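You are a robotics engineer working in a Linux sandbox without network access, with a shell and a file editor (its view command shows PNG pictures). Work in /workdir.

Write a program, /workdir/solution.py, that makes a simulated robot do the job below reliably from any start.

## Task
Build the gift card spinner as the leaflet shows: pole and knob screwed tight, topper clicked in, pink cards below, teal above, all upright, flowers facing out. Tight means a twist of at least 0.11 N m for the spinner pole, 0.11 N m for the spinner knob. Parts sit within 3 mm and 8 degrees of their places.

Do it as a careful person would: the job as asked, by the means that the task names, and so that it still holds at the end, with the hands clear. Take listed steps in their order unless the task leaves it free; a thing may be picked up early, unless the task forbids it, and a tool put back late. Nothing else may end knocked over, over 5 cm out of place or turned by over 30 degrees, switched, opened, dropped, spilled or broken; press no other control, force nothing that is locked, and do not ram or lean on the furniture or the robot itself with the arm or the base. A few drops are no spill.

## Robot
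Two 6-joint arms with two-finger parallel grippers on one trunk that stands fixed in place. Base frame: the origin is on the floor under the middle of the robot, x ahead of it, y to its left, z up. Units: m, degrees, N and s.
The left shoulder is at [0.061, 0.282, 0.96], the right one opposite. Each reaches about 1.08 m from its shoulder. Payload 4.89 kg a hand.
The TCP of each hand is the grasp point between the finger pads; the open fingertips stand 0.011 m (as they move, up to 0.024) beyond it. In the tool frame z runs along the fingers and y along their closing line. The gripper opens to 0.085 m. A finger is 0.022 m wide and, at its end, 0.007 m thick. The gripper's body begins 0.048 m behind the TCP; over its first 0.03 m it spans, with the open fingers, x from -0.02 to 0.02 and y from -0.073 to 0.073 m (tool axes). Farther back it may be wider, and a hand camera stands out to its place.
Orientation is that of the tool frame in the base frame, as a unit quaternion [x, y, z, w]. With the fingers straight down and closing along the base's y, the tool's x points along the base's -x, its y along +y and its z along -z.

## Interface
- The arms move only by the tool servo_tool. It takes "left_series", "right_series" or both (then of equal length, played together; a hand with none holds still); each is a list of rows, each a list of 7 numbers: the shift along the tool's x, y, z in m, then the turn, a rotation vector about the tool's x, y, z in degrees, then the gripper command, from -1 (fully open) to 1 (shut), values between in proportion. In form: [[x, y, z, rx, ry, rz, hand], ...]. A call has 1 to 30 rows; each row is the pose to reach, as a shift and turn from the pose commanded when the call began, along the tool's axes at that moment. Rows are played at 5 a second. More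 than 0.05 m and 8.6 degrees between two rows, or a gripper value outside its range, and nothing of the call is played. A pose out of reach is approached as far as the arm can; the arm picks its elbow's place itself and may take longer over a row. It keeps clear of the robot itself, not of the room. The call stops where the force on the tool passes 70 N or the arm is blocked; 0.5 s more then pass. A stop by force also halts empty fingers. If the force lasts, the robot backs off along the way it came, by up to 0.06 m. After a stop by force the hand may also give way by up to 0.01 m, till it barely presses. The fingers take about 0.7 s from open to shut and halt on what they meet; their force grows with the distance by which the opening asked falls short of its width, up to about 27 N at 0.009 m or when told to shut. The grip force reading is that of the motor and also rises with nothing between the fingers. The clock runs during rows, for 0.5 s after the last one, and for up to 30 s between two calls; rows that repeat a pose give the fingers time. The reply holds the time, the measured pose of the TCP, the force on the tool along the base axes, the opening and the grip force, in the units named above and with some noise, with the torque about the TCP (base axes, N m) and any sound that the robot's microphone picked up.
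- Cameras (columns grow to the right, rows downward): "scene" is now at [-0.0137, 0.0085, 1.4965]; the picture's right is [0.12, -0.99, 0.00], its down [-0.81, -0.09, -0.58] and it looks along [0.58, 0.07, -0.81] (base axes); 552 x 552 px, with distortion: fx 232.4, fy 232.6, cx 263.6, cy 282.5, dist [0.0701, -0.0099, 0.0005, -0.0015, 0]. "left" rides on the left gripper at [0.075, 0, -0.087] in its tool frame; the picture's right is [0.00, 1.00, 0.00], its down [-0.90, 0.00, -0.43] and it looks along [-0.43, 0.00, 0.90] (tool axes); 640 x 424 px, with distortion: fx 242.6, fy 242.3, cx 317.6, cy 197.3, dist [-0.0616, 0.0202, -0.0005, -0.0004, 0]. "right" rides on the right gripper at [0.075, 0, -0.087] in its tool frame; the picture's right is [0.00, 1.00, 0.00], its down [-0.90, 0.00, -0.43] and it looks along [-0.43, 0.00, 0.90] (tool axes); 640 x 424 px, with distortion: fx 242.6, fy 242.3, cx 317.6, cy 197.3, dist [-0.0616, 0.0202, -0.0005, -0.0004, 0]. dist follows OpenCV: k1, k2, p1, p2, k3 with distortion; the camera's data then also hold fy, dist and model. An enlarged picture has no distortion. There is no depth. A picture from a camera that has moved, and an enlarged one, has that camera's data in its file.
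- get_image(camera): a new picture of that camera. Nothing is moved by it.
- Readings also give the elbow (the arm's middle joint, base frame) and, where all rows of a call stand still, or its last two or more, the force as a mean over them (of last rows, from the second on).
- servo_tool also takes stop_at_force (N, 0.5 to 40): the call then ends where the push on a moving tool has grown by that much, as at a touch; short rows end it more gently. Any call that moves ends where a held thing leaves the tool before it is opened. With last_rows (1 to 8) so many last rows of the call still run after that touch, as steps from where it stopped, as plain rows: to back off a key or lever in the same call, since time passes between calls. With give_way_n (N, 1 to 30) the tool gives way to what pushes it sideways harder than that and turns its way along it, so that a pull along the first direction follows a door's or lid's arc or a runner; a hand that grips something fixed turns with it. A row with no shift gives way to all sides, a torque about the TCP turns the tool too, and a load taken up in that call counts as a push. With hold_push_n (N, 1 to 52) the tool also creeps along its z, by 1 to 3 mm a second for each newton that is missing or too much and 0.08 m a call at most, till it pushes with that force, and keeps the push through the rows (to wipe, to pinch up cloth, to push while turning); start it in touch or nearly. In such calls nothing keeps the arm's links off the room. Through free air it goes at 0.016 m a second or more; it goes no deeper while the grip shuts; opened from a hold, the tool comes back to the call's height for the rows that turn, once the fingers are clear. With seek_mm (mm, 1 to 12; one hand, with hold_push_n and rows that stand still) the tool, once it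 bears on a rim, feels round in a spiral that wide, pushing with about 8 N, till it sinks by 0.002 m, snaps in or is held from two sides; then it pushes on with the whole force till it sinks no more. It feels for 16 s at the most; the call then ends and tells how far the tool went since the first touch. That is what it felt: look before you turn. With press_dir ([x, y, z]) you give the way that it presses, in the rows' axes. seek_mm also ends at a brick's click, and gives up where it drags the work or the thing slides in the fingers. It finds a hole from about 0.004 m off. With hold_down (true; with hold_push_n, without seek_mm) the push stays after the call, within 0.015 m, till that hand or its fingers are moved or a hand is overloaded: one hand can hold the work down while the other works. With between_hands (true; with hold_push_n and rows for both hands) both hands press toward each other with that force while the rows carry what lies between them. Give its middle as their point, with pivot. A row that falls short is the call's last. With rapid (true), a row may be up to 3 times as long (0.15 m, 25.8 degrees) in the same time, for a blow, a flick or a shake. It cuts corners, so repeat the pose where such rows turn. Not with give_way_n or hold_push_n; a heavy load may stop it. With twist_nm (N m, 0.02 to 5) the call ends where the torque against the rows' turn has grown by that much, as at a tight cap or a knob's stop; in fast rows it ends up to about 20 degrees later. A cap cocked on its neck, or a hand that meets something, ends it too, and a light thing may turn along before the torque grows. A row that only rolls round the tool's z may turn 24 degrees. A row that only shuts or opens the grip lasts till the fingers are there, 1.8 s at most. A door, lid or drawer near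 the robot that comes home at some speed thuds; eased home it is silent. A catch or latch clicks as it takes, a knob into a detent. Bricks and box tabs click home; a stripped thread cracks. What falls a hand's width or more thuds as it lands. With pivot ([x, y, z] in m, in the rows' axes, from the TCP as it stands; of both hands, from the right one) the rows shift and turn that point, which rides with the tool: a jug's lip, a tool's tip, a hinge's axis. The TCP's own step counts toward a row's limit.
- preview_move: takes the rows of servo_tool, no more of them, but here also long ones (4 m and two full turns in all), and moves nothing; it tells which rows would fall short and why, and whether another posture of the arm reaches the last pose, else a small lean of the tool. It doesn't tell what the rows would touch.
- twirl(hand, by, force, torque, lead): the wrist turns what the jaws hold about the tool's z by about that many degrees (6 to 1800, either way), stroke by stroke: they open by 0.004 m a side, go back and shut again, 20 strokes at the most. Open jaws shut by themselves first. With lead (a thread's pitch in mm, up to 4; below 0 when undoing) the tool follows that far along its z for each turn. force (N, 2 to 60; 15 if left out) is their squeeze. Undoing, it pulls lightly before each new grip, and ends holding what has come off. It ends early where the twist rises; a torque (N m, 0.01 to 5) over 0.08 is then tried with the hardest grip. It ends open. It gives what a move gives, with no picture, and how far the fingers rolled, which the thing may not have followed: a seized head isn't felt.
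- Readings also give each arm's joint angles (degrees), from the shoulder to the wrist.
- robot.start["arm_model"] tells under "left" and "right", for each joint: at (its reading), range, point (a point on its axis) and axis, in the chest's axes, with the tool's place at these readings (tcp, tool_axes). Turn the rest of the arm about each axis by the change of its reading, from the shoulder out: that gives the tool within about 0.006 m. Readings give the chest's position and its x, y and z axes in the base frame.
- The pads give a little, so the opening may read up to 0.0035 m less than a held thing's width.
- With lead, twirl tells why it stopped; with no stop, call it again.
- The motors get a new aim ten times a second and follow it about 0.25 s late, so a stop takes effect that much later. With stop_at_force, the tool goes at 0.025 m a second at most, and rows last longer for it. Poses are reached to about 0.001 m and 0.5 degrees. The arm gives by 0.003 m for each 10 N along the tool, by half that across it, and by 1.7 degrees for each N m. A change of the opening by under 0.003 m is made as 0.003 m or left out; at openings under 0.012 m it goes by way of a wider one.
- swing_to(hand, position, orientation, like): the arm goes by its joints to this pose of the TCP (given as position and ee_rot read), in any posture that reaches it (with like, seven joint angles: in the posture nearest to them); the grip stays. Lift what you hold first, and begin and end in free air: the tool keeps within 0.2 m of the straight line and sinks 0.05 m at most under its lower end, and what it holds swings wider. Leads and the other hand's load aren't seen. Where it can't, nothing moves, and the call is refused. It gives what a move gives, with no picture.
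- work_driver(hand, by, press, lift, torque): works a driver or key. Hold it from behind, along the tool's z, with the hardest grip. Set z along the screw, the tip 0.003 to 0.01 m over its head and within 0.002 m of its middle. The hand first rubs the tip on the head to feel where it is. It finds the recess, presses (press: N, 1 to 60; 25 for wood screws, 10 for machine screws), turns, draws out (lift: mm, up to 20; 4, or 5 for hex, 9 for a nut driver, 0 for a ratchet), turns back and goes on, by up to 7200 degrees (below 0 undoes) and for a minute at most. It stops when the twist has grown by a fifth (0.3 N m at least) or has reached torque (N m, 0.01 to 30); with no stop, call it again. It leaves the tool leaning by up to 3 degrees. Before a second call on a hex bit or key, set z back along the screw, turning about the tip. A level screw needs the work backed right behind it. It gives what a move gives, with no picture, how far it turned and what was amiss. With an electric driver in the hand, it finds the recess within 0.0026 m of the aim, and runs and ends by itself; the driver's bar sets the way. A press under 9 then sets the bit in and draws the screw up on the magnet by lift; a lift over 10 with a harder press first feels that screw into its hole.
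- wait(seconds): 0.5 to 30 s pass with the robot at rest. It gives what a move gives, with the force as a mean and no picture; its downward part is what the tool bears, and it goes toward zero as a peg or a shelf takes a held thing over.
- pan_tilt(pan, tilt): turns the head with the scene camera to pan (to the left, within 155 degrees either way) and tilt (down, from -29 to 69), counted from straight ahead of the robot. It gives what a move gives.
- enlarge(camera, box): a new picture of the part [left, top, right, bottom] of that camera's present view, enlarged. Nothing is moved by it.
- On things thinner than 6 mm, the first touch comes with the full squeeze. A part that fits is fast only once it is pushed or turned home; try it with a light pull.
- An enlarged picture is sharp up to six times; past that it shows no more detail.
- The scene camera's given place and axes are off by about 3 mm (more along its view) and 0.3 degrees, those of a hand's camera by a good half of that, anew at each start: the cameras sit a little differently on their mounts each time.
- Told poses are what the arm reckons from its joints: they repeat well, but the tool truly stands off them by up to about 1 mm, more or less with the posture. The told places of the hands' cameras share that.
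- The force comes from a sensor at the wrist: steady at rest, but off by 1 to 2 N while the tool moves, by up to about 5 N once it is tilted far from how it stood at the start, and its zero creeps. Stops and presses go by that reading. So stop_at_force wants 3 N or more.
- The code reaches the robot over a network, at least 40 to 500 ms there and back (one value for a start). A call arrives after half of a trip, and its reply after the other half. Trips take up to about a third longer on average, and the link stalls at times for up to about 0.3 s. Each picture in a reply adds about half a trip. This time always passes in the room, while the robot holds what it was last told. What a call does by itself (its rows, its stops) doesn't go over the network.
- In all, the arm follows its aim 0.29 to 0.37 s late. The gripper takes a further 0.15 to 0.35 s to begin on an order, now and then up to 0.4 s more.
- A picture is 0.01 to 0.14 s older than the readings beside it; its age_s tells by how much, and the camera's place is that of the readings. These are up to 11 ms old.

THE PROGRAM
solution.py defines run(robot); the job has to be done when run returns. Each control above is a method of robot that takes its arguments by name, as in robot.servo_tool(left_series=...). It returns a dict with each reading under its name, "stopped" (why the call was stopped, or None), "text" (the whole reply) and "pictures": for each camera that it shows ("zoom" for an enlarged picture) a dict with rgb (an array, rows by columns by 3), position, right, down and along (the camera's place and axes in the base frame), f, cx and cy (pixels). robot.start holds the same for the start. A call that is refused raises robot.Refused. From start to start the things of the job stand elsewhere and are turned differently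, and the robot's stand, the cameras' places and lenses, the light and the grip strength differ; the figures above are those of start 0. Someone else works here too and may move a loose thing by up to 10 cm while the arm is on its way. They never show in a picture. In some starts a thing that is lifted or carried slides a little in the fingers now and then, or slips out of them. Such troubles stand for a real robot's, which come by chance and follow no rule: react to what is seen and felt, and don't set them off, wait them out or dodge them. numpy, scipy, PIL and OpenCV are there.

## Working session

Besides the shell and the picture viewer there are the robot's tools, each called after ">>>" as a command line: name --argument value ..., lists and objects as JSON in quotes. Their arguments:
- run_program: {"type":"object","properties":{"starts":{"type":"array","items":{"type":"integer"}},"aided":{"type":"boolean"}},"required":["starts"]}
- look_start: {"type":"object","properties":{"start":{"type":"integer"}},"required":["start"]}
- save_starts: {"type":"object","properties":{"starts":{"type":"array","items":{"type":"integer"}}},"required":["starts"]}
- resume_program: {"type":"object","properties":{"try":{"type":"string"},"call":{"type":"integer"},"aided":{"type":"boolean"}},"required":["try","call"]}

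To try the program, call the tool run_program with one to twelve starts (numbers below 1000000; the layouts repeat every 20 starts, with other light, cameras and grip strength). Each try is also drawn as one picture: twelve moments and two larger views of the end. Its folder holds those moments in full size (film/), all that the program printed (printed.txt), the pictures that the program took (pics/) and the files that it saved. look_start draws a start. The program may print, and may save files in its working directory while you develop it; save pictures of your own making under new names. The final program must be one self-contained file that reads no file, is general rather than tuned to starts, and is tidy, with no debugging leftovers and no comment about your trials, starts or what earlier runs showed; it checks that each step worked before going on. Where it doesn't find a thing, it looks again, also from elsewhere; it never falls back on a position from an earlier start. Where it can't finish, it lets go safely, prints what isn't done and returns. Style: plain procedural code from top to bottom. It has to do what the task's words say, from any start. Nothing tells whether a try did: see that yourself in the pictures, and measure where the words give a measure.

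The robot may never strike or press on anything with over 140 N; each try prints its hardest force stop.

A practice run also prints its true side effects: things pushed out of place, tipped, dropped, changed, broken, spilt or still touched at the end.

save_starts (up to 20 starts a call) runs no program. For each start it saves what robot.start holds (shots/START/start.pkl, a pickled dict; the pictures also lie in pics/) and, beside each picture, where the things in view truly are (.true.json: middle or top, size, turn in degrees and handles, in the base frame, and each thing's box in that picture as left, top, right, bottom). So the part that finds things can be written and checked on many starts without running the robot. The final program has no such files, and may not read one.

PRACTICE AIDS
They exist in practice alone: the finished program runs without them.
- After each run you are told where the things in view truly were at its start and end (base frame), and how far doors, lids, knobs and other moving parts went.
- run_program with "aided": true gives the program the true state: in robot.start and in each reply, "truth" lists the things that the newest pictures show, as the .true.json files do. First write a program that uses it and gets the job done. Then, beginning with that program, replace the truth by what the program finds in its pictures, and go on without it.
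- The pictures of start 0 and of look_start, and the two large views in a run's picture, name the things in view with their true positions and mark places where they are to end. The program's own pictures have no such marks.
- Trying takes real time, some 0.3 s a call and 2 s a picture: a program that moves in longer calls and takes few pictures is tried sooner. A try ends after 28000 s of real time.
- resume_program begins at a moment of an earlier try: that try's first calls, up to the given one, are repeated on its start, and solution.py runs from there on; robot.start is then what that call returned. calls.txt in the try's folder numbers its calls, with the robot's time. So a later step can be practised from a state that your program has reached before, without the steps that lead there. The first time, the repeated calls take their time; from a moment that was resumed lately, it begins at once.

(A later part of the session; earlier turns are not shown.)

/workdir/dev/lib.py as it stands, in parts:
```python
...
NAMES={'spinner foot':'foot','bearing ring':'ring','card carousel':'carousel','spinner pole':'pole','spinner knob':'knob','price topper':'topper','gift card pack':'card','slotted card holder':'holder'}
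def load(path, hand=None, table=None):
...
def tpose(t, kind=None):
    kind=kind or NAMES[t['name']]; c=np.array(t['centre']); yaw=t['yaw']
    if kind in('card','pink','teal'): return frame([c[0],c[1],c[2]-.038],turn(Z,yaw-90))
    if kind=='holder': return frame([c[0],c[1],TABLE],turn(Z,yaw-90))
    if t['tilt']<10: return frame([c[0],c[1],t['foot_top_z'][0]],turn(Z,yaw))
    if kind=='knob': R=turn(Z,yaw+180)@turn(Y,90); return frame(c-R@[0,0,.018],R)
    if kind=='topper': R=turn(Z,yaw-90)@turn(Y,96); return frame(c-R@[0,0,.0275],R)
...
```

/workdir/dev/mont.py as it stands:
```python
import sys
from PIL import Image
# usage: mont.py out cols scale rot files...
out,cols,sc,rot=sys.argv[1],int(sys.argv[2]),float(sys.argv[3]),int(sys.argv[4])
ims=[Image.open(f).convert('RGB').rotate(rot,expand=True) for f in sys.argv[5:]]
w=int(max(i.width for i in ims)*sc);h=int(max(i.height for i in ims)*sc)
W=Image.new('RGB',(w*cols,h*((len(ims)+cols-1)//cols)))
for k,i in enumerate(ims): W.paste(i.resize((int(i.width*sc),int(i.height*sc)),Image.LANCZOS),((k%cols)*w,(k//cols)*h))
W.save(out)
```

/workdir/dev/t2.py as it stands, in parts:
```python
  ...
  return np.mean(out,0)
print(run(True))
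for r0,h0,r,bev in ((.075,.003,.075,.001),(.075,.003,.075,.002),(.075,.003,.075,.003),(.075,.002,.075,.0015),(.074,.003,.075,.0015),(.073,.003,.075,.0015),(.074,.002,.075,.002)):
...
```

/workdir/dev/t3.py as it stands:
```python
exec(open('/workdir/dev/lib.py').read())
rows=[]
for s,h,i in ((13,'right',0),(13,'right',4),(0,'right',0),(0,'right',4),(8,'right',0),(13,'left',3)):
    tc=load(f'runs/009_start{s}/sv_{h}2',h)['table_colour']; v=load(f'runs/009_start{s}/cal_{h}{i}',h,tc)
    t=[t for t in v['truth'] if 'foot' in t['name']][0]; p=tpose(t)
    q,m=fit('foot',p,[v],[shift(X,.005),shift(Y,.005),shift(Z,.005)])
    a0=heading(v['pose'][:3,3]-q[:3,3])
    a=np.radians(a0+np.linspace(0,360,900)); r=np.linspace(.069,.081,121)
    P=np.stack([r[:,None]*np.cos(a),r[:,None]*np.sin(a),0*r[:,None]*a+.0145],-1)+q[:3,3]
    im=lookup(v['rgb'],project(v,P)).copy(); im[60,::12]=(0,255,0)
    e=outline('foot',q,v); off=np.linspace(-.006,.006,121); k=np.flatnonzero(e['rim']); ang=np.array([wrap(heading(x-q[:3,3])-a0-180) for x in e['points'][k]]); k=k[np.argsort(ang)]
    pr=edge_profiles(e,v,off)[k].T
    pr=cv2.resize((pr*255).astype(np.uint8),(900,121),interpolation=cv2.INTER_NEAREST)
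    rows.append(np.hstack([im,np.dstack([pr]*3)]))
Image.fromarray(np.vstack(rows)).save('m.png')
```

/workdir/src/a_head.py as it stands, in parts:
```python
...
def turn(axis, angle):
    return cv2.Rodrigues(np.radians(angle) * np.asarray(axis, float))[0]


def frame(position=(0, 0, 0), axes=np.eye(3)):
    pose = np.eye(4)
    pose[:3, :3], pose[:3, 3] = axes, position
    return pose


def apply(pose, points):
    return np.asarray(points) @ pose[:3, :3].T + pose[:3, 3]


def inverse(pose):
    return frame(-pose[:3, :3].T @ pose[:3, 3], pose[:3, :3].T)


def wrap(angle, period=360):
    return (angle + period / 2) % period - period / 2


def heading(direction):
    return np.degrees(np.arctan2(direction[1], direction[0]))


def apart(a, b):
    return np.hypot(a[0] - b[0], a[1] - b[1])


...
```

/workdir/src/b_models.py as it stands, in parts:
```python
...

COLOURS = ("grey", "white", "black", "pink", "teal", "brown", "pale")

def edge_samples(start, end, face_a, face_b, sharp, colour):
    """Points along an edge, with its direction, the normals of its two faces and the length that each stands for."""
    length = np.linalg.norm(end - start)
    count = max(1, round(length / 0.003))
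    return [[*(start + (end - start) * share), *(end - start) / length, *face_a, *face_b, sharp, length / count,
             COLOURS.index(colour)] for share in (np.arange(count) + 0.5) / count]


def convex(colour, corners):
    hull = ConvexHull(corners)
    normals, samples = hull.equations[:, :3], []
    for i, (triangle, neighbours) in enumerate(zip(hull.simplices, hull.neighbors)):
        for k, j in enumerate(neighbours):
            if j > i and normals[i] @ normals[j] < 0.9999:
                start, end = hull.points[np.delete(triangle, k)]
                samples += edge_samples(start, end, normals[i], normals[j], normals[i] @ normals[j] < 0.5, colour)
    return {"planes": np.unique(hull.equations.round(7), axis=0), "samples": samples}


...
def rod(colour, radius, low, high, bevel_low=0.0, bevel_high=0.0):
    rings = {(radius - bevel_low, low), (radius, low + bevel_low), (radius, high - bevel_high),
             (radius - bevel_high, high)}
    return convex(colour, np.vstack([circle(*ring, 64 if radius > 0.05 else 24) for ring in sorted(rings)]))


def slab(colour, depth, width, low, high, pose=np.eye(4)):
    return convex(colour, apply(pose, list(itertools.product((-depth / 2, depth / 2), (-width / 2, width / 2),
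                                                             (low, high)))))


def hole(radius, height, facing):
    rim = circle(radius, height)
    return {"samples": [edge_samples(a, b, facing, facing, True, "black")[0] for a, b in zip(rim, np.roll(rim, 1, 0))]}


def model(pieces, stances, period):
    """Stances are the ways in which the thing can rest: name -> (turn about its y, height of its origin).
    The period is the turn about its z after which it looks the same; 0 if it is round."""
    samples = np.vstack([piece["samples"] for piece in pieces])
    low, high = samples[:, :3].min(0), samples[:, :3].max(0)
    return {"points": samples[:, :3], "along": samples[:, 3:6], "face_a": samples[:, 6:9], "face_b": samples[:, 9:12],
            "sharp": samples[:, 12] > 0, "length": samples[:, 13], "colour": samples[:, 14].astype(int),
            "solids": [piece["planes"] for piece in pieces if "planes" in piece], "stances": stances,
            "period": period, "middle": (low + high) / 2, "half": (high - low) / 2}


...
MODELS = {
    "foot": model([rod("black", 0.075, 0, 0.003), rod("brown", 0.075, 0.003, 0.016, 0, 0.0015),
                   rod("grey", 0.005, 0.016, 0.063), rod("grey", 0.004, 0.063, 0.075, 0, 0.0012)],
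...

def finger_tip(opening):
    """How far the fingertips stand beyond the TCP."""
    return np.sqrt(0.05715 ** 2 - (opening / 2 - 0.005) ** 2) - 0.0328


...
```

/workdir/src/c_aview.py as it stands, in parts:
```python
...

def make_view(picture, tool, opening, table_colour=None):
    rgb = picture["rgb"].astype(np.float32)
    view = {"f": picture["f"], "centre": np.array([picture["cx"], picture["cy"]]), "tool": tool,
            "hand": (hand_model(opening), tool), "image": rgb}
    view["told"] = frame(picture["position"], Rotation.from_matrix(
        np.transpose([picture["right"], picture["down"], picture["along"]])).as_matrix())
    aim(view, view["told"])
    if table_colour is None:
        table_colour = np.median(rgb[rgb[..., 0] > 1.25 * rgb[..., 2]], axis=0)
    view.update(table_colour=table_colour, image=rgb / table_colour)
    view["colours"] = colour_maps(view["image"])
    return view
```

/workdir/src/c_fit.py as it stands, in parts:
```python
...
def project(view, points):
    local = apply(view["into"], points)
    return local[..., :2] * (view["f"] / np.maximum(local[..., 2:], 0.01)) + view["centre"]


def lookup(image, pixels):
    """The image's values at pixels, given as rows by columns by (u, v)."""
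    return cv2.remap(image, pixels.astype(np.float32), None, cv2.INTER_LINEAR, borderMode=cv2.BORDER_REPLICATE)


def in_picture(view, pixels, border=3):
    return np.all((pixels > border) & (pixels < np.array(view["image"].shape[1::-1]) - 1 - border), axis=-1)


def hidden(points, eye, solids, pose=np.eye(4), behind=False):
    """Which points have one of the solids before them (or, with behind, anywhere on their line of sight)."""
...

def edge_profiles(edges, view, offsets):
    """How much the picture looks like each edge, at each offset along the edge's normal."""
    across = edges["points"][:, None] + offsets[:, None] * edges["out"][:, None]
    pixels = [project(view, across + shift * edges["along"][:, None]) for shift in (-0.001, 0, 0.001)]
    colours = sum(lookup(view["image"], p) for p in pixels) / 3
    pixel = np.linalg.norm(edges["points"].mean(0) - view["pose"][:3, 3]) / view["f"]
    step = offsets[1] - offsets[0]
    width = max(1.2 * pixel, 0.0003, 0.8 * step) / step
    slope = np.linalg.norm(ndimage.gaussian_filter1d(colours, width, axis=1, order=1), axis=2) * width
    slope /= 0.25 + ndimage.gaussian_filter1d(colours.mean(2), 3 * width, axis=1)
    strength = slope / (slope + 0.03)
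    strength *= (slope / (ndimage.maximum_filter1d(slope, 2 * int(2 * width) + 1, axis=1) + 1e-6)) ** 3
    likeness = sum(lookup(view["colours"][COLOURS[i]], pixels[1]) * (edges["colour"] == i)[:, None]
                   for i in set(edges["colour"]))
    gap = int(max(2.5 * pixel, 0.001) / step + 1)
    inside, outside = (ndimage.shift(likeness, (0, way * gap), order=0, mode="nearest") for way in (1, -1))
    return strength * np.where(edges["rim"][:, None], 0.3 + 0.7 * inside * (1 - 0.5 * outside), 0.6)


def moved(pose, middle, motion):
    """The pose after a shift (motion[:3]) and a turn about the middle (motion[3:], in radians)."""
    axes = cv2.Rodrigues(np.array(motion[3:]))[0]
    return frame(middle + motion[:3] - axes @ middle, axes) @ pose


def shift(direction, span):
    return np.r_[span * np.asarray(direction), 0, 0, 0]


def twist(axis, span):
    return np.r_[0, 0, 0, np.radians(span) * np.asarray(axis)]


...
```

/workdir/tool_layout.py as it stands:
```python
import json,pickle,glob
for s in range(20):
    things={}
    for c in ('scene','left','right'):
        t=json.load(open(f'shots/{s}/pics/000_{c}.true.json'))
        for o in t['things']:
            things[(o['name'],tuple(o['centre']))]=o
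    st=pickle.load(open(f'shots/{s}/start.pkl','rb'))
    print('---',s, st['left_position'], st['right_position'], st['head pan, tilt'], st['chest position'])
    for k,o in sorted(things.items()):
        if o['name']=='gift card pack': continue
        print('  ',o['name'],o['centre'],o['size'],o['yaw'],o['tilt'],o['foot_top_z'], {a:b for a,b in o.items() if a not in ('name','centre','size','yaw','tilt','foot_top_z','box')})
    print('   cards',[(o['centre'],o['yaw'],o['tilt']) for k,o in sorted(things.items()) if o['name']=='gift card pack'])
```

View /workdir/m.png

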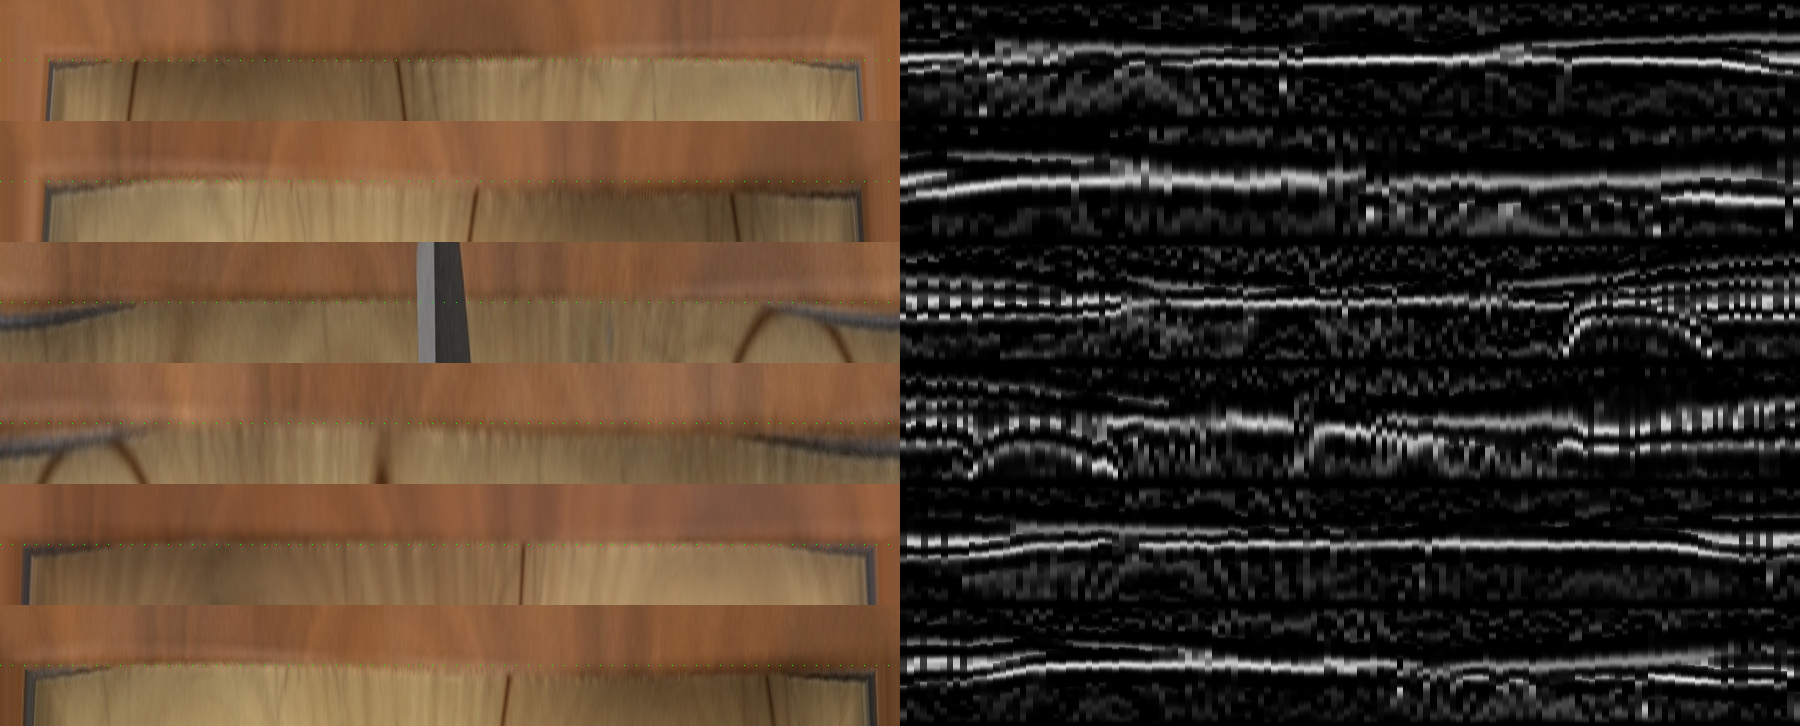

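```bash
cd /workdir && python - <<'EOF'
p='/workdir/src/c_fit.py'; s=open(p).read()
a=s.index('def edge_profiles'); b=s.index('def moved(')
s=s[:a]+'''def edge_profiles(edges, view, offsets):
    """How much the picture looks like each edge, at each offset along the edge's normal."""
    across = edges["points"][:, None] + offsets[:, None] * edges["out"][:, None]
    pixels = [project(view, across + slide * edges["along"][:, None] * edges["length"][:, None, None])
              for slide in (0, -0.4, -0.2, 0.2, 0.4)]
    colours = sum(lookup(view["image"], p) for p in pixels) / len(pixels)
    light = colours.mean(2)
    light_weight = np.where(edges["rim"], np.array(list(COLOURS.values()))[edges["colour"]], 1)
    colours -= ((1 - light_weight[:, None]) * light)[..., None]
    pixel = np.linalg.norm(edges["points"].mean(0) - view["pose"][:3, 3]) / view["f"]
    step = offsets[1] - offsets[0]
    width = max(1.2 * pixel, 0.0003, 0.8 * step) / step
    slope = np.linalg.norm(ndimage.gaussian_filter1d(colours, width, axis=1, order=1), axis=2) * width
    level = 0.25 + ndimage.gaussian_filter1d(light, 3 * width, axis=1)
    strength = slope / (slope + level * (0.01 + 0.02 * light_weight[:, None]))
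    strength *= (slope / (ndimage.maximum_filter1d(slope, 2 * int(2 * width) + 1, axis=1) + 1e-6)) ** 3
    likeness = sum(lookup(view["colours"][colour], pixels[0]) * (edges["colour"] == i)[:, None]
                   for i, colour in enumerate(COLOURS) if i in edges["colour"])
    gap = int(max(2.5 * pixel, 0.001) / step + 1)
    inside, outside = (ndimage.shift(likeness, (0, way * gap), order=0, mode="nearest") for way in (1, -1))
    return strength * np.where(edges["rim"][:, None], 0.3 + 0.7 * inside * (1 - 0.5 * outside), 0.6)


'''+s[b:]
open(p,'w').write(s)
p='/workdir/src/b_models.py'; s=open(p).read()
s=s.replace('COLOURS = ("grey", "white", "black", "pink", "teal", "brown", "pale")','# The materials, and how much a step in brightness counts at their outlines beside a step in colour.\nCOLOURS = {"grey": 0.6, "white": 0.5, "black": 0.6, "pink": 0.3, "teal": 0.3, "brown": 0.12, "pale": 1.0}')
s=s.replace('COLOURS.index(colour)','list(COLOURS).index(colour)')
open(p,'w').write(s)
EOF
python dev/t2.py; python dev/t3.py
```

```text
0 left t [-1.2165 -1.1434 -4.7129] w [-0.1872  0.1155  0.0683] res 1.41 mean-truth [-1.0653  0.8225 -0.0045] [0.57 0.59 0.58 0.57 0.6  0.58]
    [[-0.05, -0.15, 0.3], [0.18, 0.31, 0.72], [-0.17, -0.0, 0.49], [-0.09, 0.1, 0.42], [0.33, -0.14, -0.54], [-0.2, -0.11, -1.4]]
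0 right t [-0.7101 -0.4132 -3.6962] w [-0.5724  0.1301  0.0642] res 1.98 mean-truth [-0.2505  2.0731  0.0073] [0.58 0.57 0.59 0.56 0.55 0.58]
    [[-0.19, 0.49, 0.68], [-0.24, -0.02, 0.85], [0.47, -0.32, 0.75], [-0.21, -0.08, 0.06], [-0.42, 0.05, -1.97], [0.59, -0.11, -0.36]]
8 left t [-1.6916  2.4887 -5.4386] w [ 0.004  -0.0133  0.0192] res 0.92 mean-truth [-0.2864 -0.1661 -0.0099] [0.67 0.66 0.64 0.66 0.65 0.66]
    [[-0.03, 0.0, 0.32], [-0.06, 0.08, 0.51], [0.11, -0.03, 0.51], [-0.11, -0.11, 0.34], [0.07, 0.04, -0.91], [0.02, 0.01, -0.76]]
8 right t [-0.5949 -0.2624 -5.5101] w [-0.2052 -0.0621 -0.0176] res 0.79 mean-truth [ 2.2106 -0.5799 -0.0062] [0.67 0.65 0.66 0.67 0.67 0.67]
    [[-0.07, 0.01, 0.43], [-0.04, -0.0, 0.7], [-0.0, 0.14, 0.27], [-0.09, 0.01, 0.16], [0.13, -0.16, -0.77], [0.07, 0.0, -0.78]]
13 left t [ 1.421   0.0323 -6.1112] w [-0.1972 -0.0482 -0.0366] res 0.90 mean-truth [-1.4308  0.7543 -0.0073] [0.69 0.69 0.69 0.67 0.68 0.71]
    [[0.02, 0.07, 0.65], [0.06, -0.19, 0.43], [-0.04, 0.24, 0.32], [0.29, 0.07, 0.16], [-0.25, -0.13, -0.89], [-0.09, -0.05, -0.68]]
13 right t [ 1.5833 -0.6072 -0.9798] w [-0.1299  0.0545  0.0047] res 1.06 mean-truth [-0.9825  1.4491 -0.0004] [0.69 0.68 0.66 0.68 0.7  0.69]
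    [[-0.04, 0.08, 0.77], [0.12, 0.01, 0.48], [0.09, 0.06, 0.25], [0.0, -0.07, 0.45], [-0.06, -0.09, -1.06], [-0.11, -0.01, -0.91]]
[ 0.6413  1.1754 -1.3794 -4.4081  0.0158]
0.075 0.003 0.075 0.001 [ 0.6416  1.188  -1.3822 -4.8884  0.1761]
0.075 0.003 0.075 0.002 [ 0.641   1.1613 -1.3721 -3.9276 -0.1516]
0.075 0.003 0.075 0.003 [ 0.6388  1.1375 -1.3627 -2.9759 -0.4863]
0.075 0.002 0.075 0.0015 [ 0.6406  1.1942 -1.3738 -4.465  -0.0981]
0.074 0.003 0.075 0.0015 [ 0.6605  1.175  -1.3813 -4.4028  0.0253]
0.073 0.003 0.075 0.0015 [ 0.6605  1.175  -1.3813 -4.4028  0.0253]
0.074 0.002 0.075 0.002 [ 0.6592  1.1824 -1.374  -3.972  -0.2419]
```

```bash
cd /workdir && sed -i 's/^print(run(True))//; s/^for r0,h0,r,bev in .*/for r0,h0,r,bev in ((.075,.003,.074,.001),(.075,.003,.074,.002),(.075,.003,.0735,.0015),(.075,.002,.074,.0015),(.075,.004,.074,.0015),(.075,.002,.0735,.0015),(.074,.003,.074,.0015),(.075,.003,.074,.0015)):/' dev/t2.py && echo 'print(run(True))' >> dev/t2.py && python dev/t2.py
```

```text
0.075 0.003 0.074 0.001 [ 0.6021  0.6082 -0.3174 -1.5488  0.1449]
0.075 0.003 0.074 0.002 [ 0.5959  0.5478 -0.2605 -0.6623 -0.3702]
0.075 0.003 0.0735 0.0015 [ 0.5865  0.4336  0.4152  0.5094 -0.3916]
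0.075 0.002 0.074 0.0015 [ 0.5988  0.5941 -0.2959 -1.1482 -0.2051]
0.075 0.004 0.074 0.0015 [ 0.5969  0.5394 -0.2667 -1.0839 -0.0941]
0.075 0.002 0.0735 0.0015 [ 0.5902  0.438   0.4103  0.5084 -0.3905]
0.074 0.003 0.074 0.0015 [ 0.6399  0.5008 -0.2253 -1.2194 -0.4002]
0.075 0.003 0.074 0.0015 [ 0.6     0.5934 -0.3074 -1.0758 -0.0327]
0 left t [-0.8608 -0.3735 -1.0855] w [0.0426 0.0554 0.0341] res 0.90 mean-truth [-0.1025  0.7243 -0.0011] [0.58 0.55 0.58 0.59 0.56 0.53]
    [[0.33, -0.11, 0.24], [0.13, 0.03, 0.27], [-0.08, 0.22, 0.11], [-0.01, 0.06, 0.16], [0.12, -0.13, 0.12], [-0.48, -0.07, -0.9]]
0 right t [-0.5902  0.1998 -0.1471] w [-0.3668  0.1136  0.0614] res 1.51 mean-truth [0.679  2.0133 0.0049] [0.58 0.57 0.58 0.58 0.5  0.54]
    [[-0.38, 0.22, 0.14], [-0.13, -0.04, 0.51], [0.33, -0.04, 0.26], [0.42, -0.09, 0.23], [-0.63, 0.02, -1.51], [0.4, -0.08, 0.36]]
8 left t [-1.6686  2.0598 -2.2267] w [ 0.0026 -0.0132  0.019 ] res 0.14 mean-truth [-0.2691 -0.1579 -0.0048] [0.62 0.61 0.6  0.61 0.59 0.6 ]
    [[-0.03, -0.0, -0.05], [-0.06, 0.08, 0.11], [0.11, -0.02, 0.11], [-0.11, -0.12, -0.04], [0.07, 0.04, -0.14], [0.02, 0.02, 0.01]]
8 right t [-0.5834 -0.67   -2.2866] w [-0.2119 -0.0639 -0.0189] res 0.30 mean-truth [ 2.2101 -0.5606 -0.0009] [0.62 0.6  0.61 0.63 0.61 0.6 ]
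    [[-0.08, 0.01, 0.03], [-0.03, -0.01, 0.31], [-0.01, 0.14, -0.12], [-0.07, -0.0, -0.22], [0.13, -0.16, -0.0], [0.07, 0.02, 0.01]]
13 left t [ 1.4165 -0.3943 -2.8816] w [-0.2058 -0.0518 -0.0379] res 0.31 mean-truth [-1.4277  0.7426 -0.002 ] [0.64 0.63 0.63 0.63 0.61 0.65]
    [[0.02, 0.06, 0.25], [0.07, -0.19, 0.04], [-0.04, 0.25, -0.07], [0.31, 0.07, -0.23], [-0.26, -0.14, -0.08], [-0.1, -0.04, 0.08]]
13 right t [ 1.5649 -1.0178  2.173 ] w [-0.137   0.0539  0.0047] res 0.39 mean-truth [-0.9763  1.4379  0.0047] [0.65 0.64 0.62 0.63 0.63 0.62]
    [[-0.03, 0.08, 0.38], [0.12, 0.01, 0.09], [0.09, 0.06, -0.13], [-0.0, -0.06, 0.06], [-0.06, -0.1, -0.28], [-0.11, 0.0, -0.13]]
[ 0.6     0.5934 -0.3074 -1.0758 -0.0327]
```

```bash
cd /workdir && sed -i 's/rod("black", 0.075, 0, 0.003), rod("brown", 0.075, 0.003, 0.016, 0, 0.0015)/rod("black", 0.0738, 0, 0.003), rod("brown", 0.0738, 0.003, 0.016, 0, 0.0015)/' src/b_models.py && python - <<'EOF'
p='/workdir/src/b_models.py'; s=open(p).read()
a=s.index('def model(pieces'); b=s.index('def finger_tip')
s=s[:a]+'''def model(pieces, period):
    """The period is the turn about its z after which the thing has the same shape; 0 if it is round."""
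    samples = np.vstack([piece["samples"] for piece in pieces])
    low, high = samples[:, :3].min(0), samples[:, :3].max(0)
    return {"points": samples[:, :3], "along": samples[:, 3:6], "face_a": samples[:, 6:9], "face_b": samples[:, 9:12],
            "sharp": samples[:, 12] > 0, "length": samples[:, 13], "colour": samples[:, 14].astype(int),
            "solids": [piece["planes"] for piece in pieces if "planes" in piece],
            "period": period, "middle": (low + high) / 2, "half": (high - low) / 2}


POCKETS = [frame(axes=turn(Z, 90 * i)) @ frame([0.0525, 0, 0]) for i in range(4)]
MODELS = {
    "foot": model([rod("black", 0.0738, 0, 0.003), rod("brown", 0.0738, 0.003, 0.016, 0, 0.0015),
                   rod("grey", 0.005, 0.016, 0.063), rod("grey", 0.004, 0.063, 0.075, 0, 0.0012)], 0),
    "carousel": model([rod("black", 0.012, 0, 0.034), hole(0.0054, 0.034, Z), slab("black", 0.016, 0.093, 0, 0.004),
                       slab("black", 0.093, 0.016, 0, 0.004)]
                      + [slab("black", 0.013, 0.064, 0, 0.026, pocket) for pocket in POCKETS], 90),
    "pink": model([slab("pink", 0.006, 0.056, 0, 0.076)], 180),
    "teal": model([slab("teal", 0.006, 0.056, 0, 0.076)], 180),
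    "topper": model([slab("white", 0.006, 0.056, 0.021, 0.055), rod("pale", 0.007, 0.015, 0.021),
                     rod("pale", 0.003, 0, 0.015, 0.0015)], 180),
    "ring": model([rod("white", 0.015, 0, 0.012), hole(0.0054, 0.012, Z), hole(0.0054, 0, -Z)], 0),
    "pole": model([rod("pale", 0.0125, 0, 0.08), rod("grey", 0.005, 0.08, 0.115),
                   rod("grey", 0.004, 0.115, 0.127, 0, 0.0012)], 0),
    "block": model([slab("brown", 0.044, 0.044, 0, 0.022), hole(0.0035, 0.022, Z)], 90),
    "knob": model([rod("brown", 0.014, 0, 0.036, 0.0004, 0.0004)], 0),
}
COUNTS = {"foot": 1, "carousel": 2, "pink": 4, "teal": 4, "topper": 1, "ring": 1, "pole": 1, "block": 1, "knob": 1}

# The ways in which a thing can rest: its turn about its y, the height of its origin over the table, the turn about
# the vertical after which it looks the same, and the colour and height of the section by which it is searched for.
CARD_STANCES = [(0, 0.008, 180, 0.06), (90, 0.003, 180, 0.003)]
STANCES = {
    "foot": [(0, 0, 0, "brown", 0.012)],
    "carousel": [(0, 0, 90, "black", 0.02)],
    "pink": [(0, 0.008, 180, "pink", 0.06), (90, 0.003, 180, "pink", 0.003)],
    "teal": [(0, 0.008, 180, "teal", 0.06), (90, 0.003, 180, "teal", 0.003)],
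    "topper": [(96, 0.0088, 360, "white", 0.005)],
    "ring": [(0, 0, 0, "white", 0.008), (90, 0.015, 180, "white", 0.015)],
    "pole": [(0, 0, 0, "grey", 0.118), (90, 0.0125, 360, "grey", 0.0125)],
    "block": [(0, 0, 90, "brown", 0.015)],
    "knob": [(90, 0.014, 180, "brown", 0.014), (0, 0, 0, "brown", 0.02)],
}


'''.replace('CARD_STANCES = [(0, 0.008, 180, 0.06), (90, 0.003, 180, 0.003)]\n','')+s[b:]
s=s.replace('''    return {"planes": np.unique(hull.equations.round(7), axis=0), "samples": samples}''','''    return {"planes": np.unique(hull.equations.round(7), axis=0), "samples": samples, "colour": colour}''')
s=s.replace('''            "period": period, "middle"''','''            "pieces": pieces, "period": period, "middle"''')
open(p,'w').write(s)
EOF
cat > src/d_search.py <<'EOF'
# ---------------------------------------------------------------- searching pictures for things

CELL = 0.003
GRID = np.stack(np.meshgrid(np.arange(0.36, 1.25, CELL), np.arange(-0.75, 0.75, CELL), indexing="ij"), -1)


def colour_chart(views, colour, height):
    """For each cell of the grid, at a height over the table: how much its views show the colour, and how many do."""
    points = np.dstack([GRID, np.full(GRID.shape[:2], TABLE + height)])
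    total, count = np.zeros((2, *GRID.shape[:2]), np.float32)
    for view in views:
        pixels = project(view, points)
        seen = in_picture(view, pixels) & (lookup(view["past fingers"], pixels / 4) > 0.99)
        total += seen * lookup(view["colours"][colour], pixels)
        count += seen
    return total / np.maximum(count, 1), count


def resting(kind, stance, place, yaw):
    """The pose of a thing that rests on the table with its middle over the place."""
    axes = turn(Z, yaw) @ turn(Y, stance[0])
    return frame([*(place[:2] - (axes @ MODELS[kind]["middle"])[:2]), TABLE + stance[1]], axes)


def middle_of(kind, pose):
    return apply(pose, MODELS[kind]["middle"])


def template(kind, stance, yaw):
    """The thing's section less the band round it, each with the weight 1."""
    ticks = CELL * np.arange(-1, 1.01, 1 / (int(MODELS[kind]["half"].max() * 1.2 / CELL) + 7))
    ticks *= (len(ticks) - 1) / 2
    points = np.stack([*np.meshgrid(ticks, ticks, indexing="ij"), np.full((len(ticks),) * 2, TABLE + stance[4])], -1)
    points = apply(inverse(resting(kind, stance, np.zeros(2), yaw)), points)
    inside = np.any([(points @ piece["planes"][:, :3].T + piece["planes"][:, 3]).max(-1) < 0.0005
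                     for piece in MODELS[kind]["pieces"] if piece.get("colour") == stance[3]], axis=0)
    gap = ndimage.distance_transform_edt(~inside)
    band = (gap > 2) & (gap <= 5)
    return np.float32(inside / inside.sum() - band / band.sum())


def candidates(kind, stance, views, allowed, most):
    """The poses at which the pictures' colours are most like the thing's section."""
    chart, count = colour_chart(views, *stance[3:])
    yaws = np.arange(0, stance[2] or 1, 10)
    scores = np.array([cv2.filter2D(chart, -1, template(kind, stance, yaw)) for yaw in yaws])
    best = scores.max(0) * (count > 0) * allowed
    peaks = np.argwhere((best == ndimage.maximum_filter(best, 9)) & (best > 0.12))
    peaks = sorted(map(tuple, peaks), key=lambda cell: -best[cell])[:most]
    return [resting(kind, stance, GRID[cell], yaws[scores[:, cell[0], cell[1]].argmax()]) for cell in peaks]


def on_table_freedoms(stance, reach, swing):
    return [shift(X, reach), shift(Y, reach)] + ([twist(Z, swing)] if stance[2] else [])


def occluders(things, but=None):
    return [(MODELS[thing["kind"]]["solids"], thing["pose"]) for thing in things if thing is not but]


def overlap(kind, pose, thing):
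    """Whether a thing at this pose would share room with another."""
    for (kind_a, a), (kind_b, b) in itertools.permutations([(kind, pose), (thing["kind"], thing["pose"])]):
        inner = 0.7 * MODELS[kind_a]["points"][::5] + 0.3 * MODELS[kind_a]["middle"]
        points = apply(inverse(b) @ a, np.vstack([inner, MODELS[kind_a]["middle"]]))
        if any(((points @ planes[:, :3].T + planes[:, 3]).max(1) < 0.001).any() for planes in MODELS[kind_b]["solids"]):
            return True
    return False


def search(kind, views, known, wanted=1, allowed=True, stances=None):
    """The best matches of a kind of thing on the table, other than the things known."""
    matches = []
    for stance in stances or STANCES[kind]:
        for pose in candidates(kind, stance, views, allowed, wanted + 4):
            if any(thing["kind"] == kind and overlap(kind, pose, thing) for thing in known):
                continue
            middle = middle_of(kind, pose)
            near = [view for view in views if in_picture(view, project(view, middle), 10)]
            near = sorted(near, key=lambda view: apart(view["pose"][:3, 3], middle))[:3]
            others = occluders([thing for thing in known if apart(thing["pose"][:3, 3], middle) < 0.16])
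            starts = [pose] + ([moved(pose, middle - 0.0105 * np.sign(stance[0]) * pose[:3, 2] * -1, twist(Z, 180))]
                               if kind == "topper" else [])
            for start in starts:
                pose, mark = fit(kind, start, near, on_table_freedoms(stance, 0.008, 12), others)
                matches.append({"kind": kind, "stance": stance, "pose": pose, "mark": mark})
    found = []
    for match in sorted(matches, key=lambda match: -match["mark"]):
        if not any(overlap(kind, match["pose"], thing) for thing in known + found):
            found.append(match)
    return found


EOF
python - <<'EOF'
p='/workdir/src/c_aview.py'; s=open(p).read()
s=s.replace('''    if table_colour is None:''','''    columns, rows = np.meshgrid(np.arange(0, rgb.shape[1] + 4, 4), np.arange(0, rgb.shape[0] + 4, 4))
    rays = np.c_[(np.c_[columns.ravel(), rows.ravel()] - view["centre"]) / view["f"], np.ones(rows.size)]
    covered = hidden(apply(view["pose"], rays), view["pose"][:3, 3], *view["hand"]).reshape(rows.shape)
    view["past fingers"] = np.float32(~ndimage.binary_dilation(covered))
    if table_colour is None:''')
open(p,'w').write(s)
EOF
cat > dev/t4.py <<'EOF'
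exec(open('/workdir/dev/lib.py').read())
runs=sorted(glob.glob('runs/010_start*'))+sorted(glob.glob('runs/009_start*'))
if len(sys.argv)>1: runs=[r for r in runs if r.split('start')[1] in sys.argv[1:]]
for r in runs:
    t0=time.time(); views=[]
    for h in HANDS:
        tc=load(f'{r}/sv_{h}2',h)['table_colour']
        views+=[load(f'{r}/sv_{h}{i}',h,tc) for i in range(3)]
    T={(t['name'],tuple(t['centre'])):t for v in views for t in v['truth']}.values()
    known=[]; line=r[5:]
    for kind,n in COUNTS.items():
        f=search(kind,views,known,n); known+=f[:n]
        tk=[t for t in T if NAMES.get(t['name'])==(kind if kind not in('pink','teal') else 'card')]
        def err(th):
            if not tk: return 0,0
            m=middle_of(kind,th['pose']); t=min(tk,key=lambda t:apart(t['centre'],m)); tp=tpose(t)
            ax=0 if th['stance'][0]==0 else 2
            return apart(middle_of(kind,tp),m)*1000, abs(wrap(heading(th['pose'][:3,ax])-heading(tp[:3,ax]),th['stance'][2])) if th['stance'][2] else 0
        e=np.array([err(x) for x in f[:n]]).max(0) if f else (99,99)
        bad='!!' if e[0]>8 or e[1]>8 or len(f)<n else ''
        line+=f" |{kind[:3]}{bad} {min([x['mark'] for x in f[:n]] or [0]):.2f}/{f[n]['mark'] if len(f)>n else 0:.2f} {e[0]:.0f},{e[1]:.0f}".replace('0.','.')
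    print(line,'%.0fs'%(time.time()-t0),flush=True)
EOF
python dev/t4.py
```

```text
010_start1 |foo .49/.20 4,0 |car .57/.21 3,0 |pin .52/.36 3,0 |tea .52/.30 3,0 |top .65/.22 3,0 |rin .72/.28 1,0 |pol .43/.29 2,0 |blo .57/.30 0,0 |kno .68/.40 2,0 6s
010_start10 |foo .48/.00 5,0 |car .47/.00 4,1 |pin .54/.38 4,1 |tea!! .37/.35 147,53 |top .59/.43 6,0 |rin .69/.35 3,0 |pol .41/.31 5,0 |blo .41/.30 0,0 |kno .71/.00 2,1 6s
010_start11 |foo .47/.19 2,0 |car .45/.18 0,0 |pin!! .40/.31 21,2 |tea!! .40/.32 9,1 |top .56/.27 2,0 |rin .59/.24 1,0 |pol!! .24/.23 108,0 |blo .52/.27 0,0 |kno .78/.37 1,0 6s
010_start12 |foo .47/.20 1,0 |car .47/.20 3,0 |pin .49/.32 5,4 |tea .40/.34 6,2 |top .51/.24 1,0 |rin .53/.22 3,0 |pol!! .24/.24 835,0 |blo .50/.32 0,0 |kno .59/.57 3,5 7s
010_start14 |foo .47/.25 1,0 |car .58/.27 1,0 |pin .59/.38 4,1 |tea .55/.31 2,0 |top .62/.40 2,0 |rin .68/.50 1,0 |pol .51/.38 2,0 |blo .51/.32 0,0 |kno .77/.30 1,2 5s
010_start16 |foo .51/.18 3,0 |car .54/.21 0,0 |pin .67/.36 2,2 |tea .63/.32 2,1 |top .65/.20 1,0 |rin .65/.20 1,0 |pol .45/.31 2,0 |blo .53/.37 0,0 |kno .52/.42 2,3 6s
010_start18 |foo .40/.18 3,0 |car .40/.24 5,0 |pin .50/.36 5,4 |tea .48/.40 6,3 |top!! .60/.39 17,180 |rin .43/.33 6,0 |pol .38/.22 4,0 |blo .40/.32 0,0 |kno .67/.41 6,1 6s
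010_start3 |foo .44/.24 3,0 |car .47/.20 3,0 |pin!! .34/.32 7,17 |tea .38/.33 4,1 |top .63/.33 2,0 |rin .63/.21 4,0 |pol .45/.31 1,0 |blo .51/.33 0,0 |kno .72/.43 4,1 6s
010_start4 |foo .44/.20 6,0 |car .48/.21 6,1 |pin .52/.37 5,2 |tea .41/.38 5,1 |top .61/.33 5,1 |rin .60/.34 5,0 |pol .39/.29 5,0 |blo .46/.27 0,0 |kno .62/.30 4,2 6s
010_start5 |foo .50/.32 2,0 |car .49/.24 3,0 |pin .62/.41 3,1 |tea .56/.32 3,3 |top .64/.34 3,0 |rin .68/.37 2,0 |pol .43/.38 3,0 |blo .48/.24 0,0 |kno .77/.21 1,1 6s
010_start7 |foo .46/.19 1,0 |car .43/.22 4,0 |pin .58/.31 4,1 |tea .47/.30 3,1 |top .60/.24 0,0 |rin .62/.26 4,0 |pol .38/.37 2,0 |blo .49/.43 0,0 |kno .50/.46 3,0 6s
010_start9 |foo .46/.19 3,0 |car .55/.24 1,0 |pin .55/.34 2,1 |tea .56/.34 1,1 |top .64/.28 1,0 |rin .62/.21 1,0 |pol .42/.22 1,0 |blo .51/.30 0,0 |kno .58/.37 1,0 6s
009_start0 |foo .47/.00 2,0 |car .50/.00 1,0 |pin .55/.32 2,0 |tea .56/.30 2,1 |top .57/.33 2,0 |rin .65/.18 2,0 |pol .43/.24 1,0 |blo .51/.32 0,0 |kno .65/.60 2,0 6s
009_start13 |foo .47/.23 4,0 |car .52/.23 2,0 |pin .50/.32 3,3 |tea .50/.33 3,1 |top .57/.20 2,0 |rin .74/.30 1,0 |pol!! .27/.23 692,0 |blo .50/.33 0,0 |kno .67/.30 3,0 6s
009_start8 |foo .45/.23 3,0 |car .52/.23 3,1 |pin .58/.31 3,1 |tea .57/.29 2,1 |top .74/.17 2,0 |rin .70/.20 2,0 |pol .43/.29 3,0 |blo .57/.31 0,0 |kno .60/.47 1,1 5s
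```

```bash
cd /workdir
python - <<'EOF'
import pickle,numpy as np
st=pickle.load(open('/workdir/shots/0/start.pkl','rb'))
print(st.keys()); print({k:v for k,v in st['pictures']['left'].items() if k!='rgb'})
for j in st['arm_model']['left']['joints'] if 'joints' in st['arm_model']['left'] else [st['arm_model']['left']]: print(j)
from PIL import Image
print(Image.open('/workdir/runs/008_start19/k0.png').size)
EOF
python tool_layout.py | grep -E "^---|topper|knob|ring|foot|pole" | awk '{ if ($1=="---") printf "\n%s:", $2; else {gsub(/[\[\],]/,""); printf " %s(%s,%s", $2,$3,$4; if($2=="topper"||$2=="knob") printf ";%d", $9; printf ")"} }'; python dev/mont.py m.png 3 1.3 180 runs/004_start0/cards0.png runs/004_start0/cards1.png runs/006_start19/card_1.png
```

```text
dict_keys(['stopped', 'text', 'time_s', 'left_position', 'left_ee_rot', 'left_contact_force', 'left_moment', 'left_grip_width', 'left_gripper_force', 'left_joint angles', 'left_elbow', 'right_position', 'right_ee_rot', 'right_contact_force', 'right_moment', 'right_grip_width', 'right_gripper_force', 'right_joint angles', 'right_elbow', 'chest position', 'chest axes', 'head pan, tilt', 'pictures', 'arm_model'])
{'position': array([0.4742, 0.29  , 1.1683]), 'right': array([ 2.7e-03,  1.0e+00, -9.0e-04]), 'down': array([ 0.9022, -0.002 ,  0.4314]), 'along': array([ 0.4314, -0.002 , -0.9022]), 'f': 242.6, 'cx': 317.6, 'cy': 197.3, 'fy': 242.3, 'dist': array([-0.0616,  0.0202, -0.0005, -0.0004,  0.    ]), 'model': 'radial', 'age_s': 0.116}
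{'at': [-0.39, 0.15, 0.0, 98.81, 98.95, 89.99, -0.4], 'range': [[-170.0, 170.0], [-95.0, 112.0], [0.0, 0.0], [2.0, 164.0], [-66.0, 273.0], [-170.0, 170.0], [-175.0, 175.0]], 'point': [[0.06, 0.42, 0.0], [0.0609, 0.282, 0.0], [0.0609, 0.282, 0.0], [0.0612, 0.413, 0.425], [0.4484, 0.4156, 0.364], [0.4492, 0.2886, 0.364], [0.5492, 0.2893, 0.2639]], 'axis': [[0.0, 0.0, -1.0], [-0.0068, 1.0, 0.0], [0.0, 0.0, 0.0], [-0.0068, 1.0, 0.0], [0.0068, -1.0, 0.0], [1.0, 0.0068, -0.0002], [0.0002, 0.0001, 1.0]], 'slides': [False, False, False, False, False, False, False], 'tcp': [0.5492, 0.2893, 0.1219], 'tool_axes': [[-1.0, 0.0002, 0.0002], [0.0002, 1.0, -0.0001], [-0.0002, -0.0001, -1.0]]}
(640, 422)

0: ring(0.597,0.159) topper(0.974,-0.074;99) foot(0.876,0.076) knob(0.714,0.157;-74) pole(0.844,-0.097)
1: ring(0.551,0.21) topper(0.594,-0.066;69) foot(0.833,0.112) knob(0.66,0.199;-131) pole(0.775,-0.01)
2: ring(0.872,0.158) topper(0.922,-0.099;74) foot(0.764,0.031) knob(0.918,0.098;-153) pole(0.838,-0.089)
3: ring(0.954,0.201) topper(0.615,-0.312;161) foot(0.873,-0.063) knob(0.612,0.363;25) pole(0.766,-0.204)
4: ring(0.902,-0.05) topper(0.919,-0.124;-87) foot(0.785,-0.083) knob(0.94,0.231;2) pole(0.84,-0.202)
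5: ring(0.773,0.211) topper(0.835,-0.199;-108) foot(0.577,-0.114) knob(0.728,-0.223;-13) pole(0.692,-0.289)
6: ring(0.6,0.1) topper(0.901,-0.09;161) foot(0.812,0.162) knob(0.639,0.491;-157) pole(0.827,-0.025)
7: ring(0.958,0.168) topper(0.805,-0.346;129) foot(0.685,-0.021) knob(0.552,0.005;46) pole(0.719,-0.232)
8: ring(0.52,0.047) topper(0.52,-0.367;72) foot(0.715,0.02) knob(0.847,0.153;15) pole(0.787,-0.115)
9: ring(0.695,0.17) topper(0.695,-0.29;-158) foot(0.767,-0.037) knob(0.747,0.113;-145) pole(0.774,-0.175)
10: ring(0.997,0.324) topper(0.949,-0.169;-159) foot(0.892,0.086) knob(0.671,0.239;-49) pole(0.896,-0.088)
11: ring(0.92,0.379) topper(0.855,0.213;-159) foot(0.782,0.077) knob(0.97,0.47;-131) pole(0.917,0.026)
12: ring(0.845,-0.012) topper(0.868,-0.097;24) foot(0.69,-0.046) knob(0.927,0.033;-128) pole(0.941,-0.157)
13: ring(0.626,0.079) topper(0.678,-0.39;62) foot(0.802,0.099) knob(0.873,0.409;161) pole(0.883,-0.026)
14: ring(0.865,0.051) topper(0.826,-0.102;36) foot(0.69,-0.03) knob(0.742,0.136;176) pole(0.764,-0.188)
15: ring(0.553,-0.033) topper(0.646,-0.323;-87) foot(0.758,-0.07) knob(0.635,-0.026;139) pole(0.797,-0.237)
16: ring(0.611,-0.076) topper(0.546,-0.445;-159) foot(0.77,0.001) knob(0.902,0.161;96) pole(0.697,-0.183)
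17: ring(0.746,-0.153) topper(0.565,-0.455;-90) foot(0.767,0.015) knob(0.59,0.348;68) pole(0.65,-0.239)
18: ring(0.907,-0.079) topper(0.602,-0.308;164) foot(0.834,0.08) knob(0.906,0.251;144) pole(0.8,-0.111)
19: ring(0.79,0.264) topper(0.606,0.03;101) foot(0.74,0.07) knob(0.875,0.176;1) pole(0.85,0.022)
```

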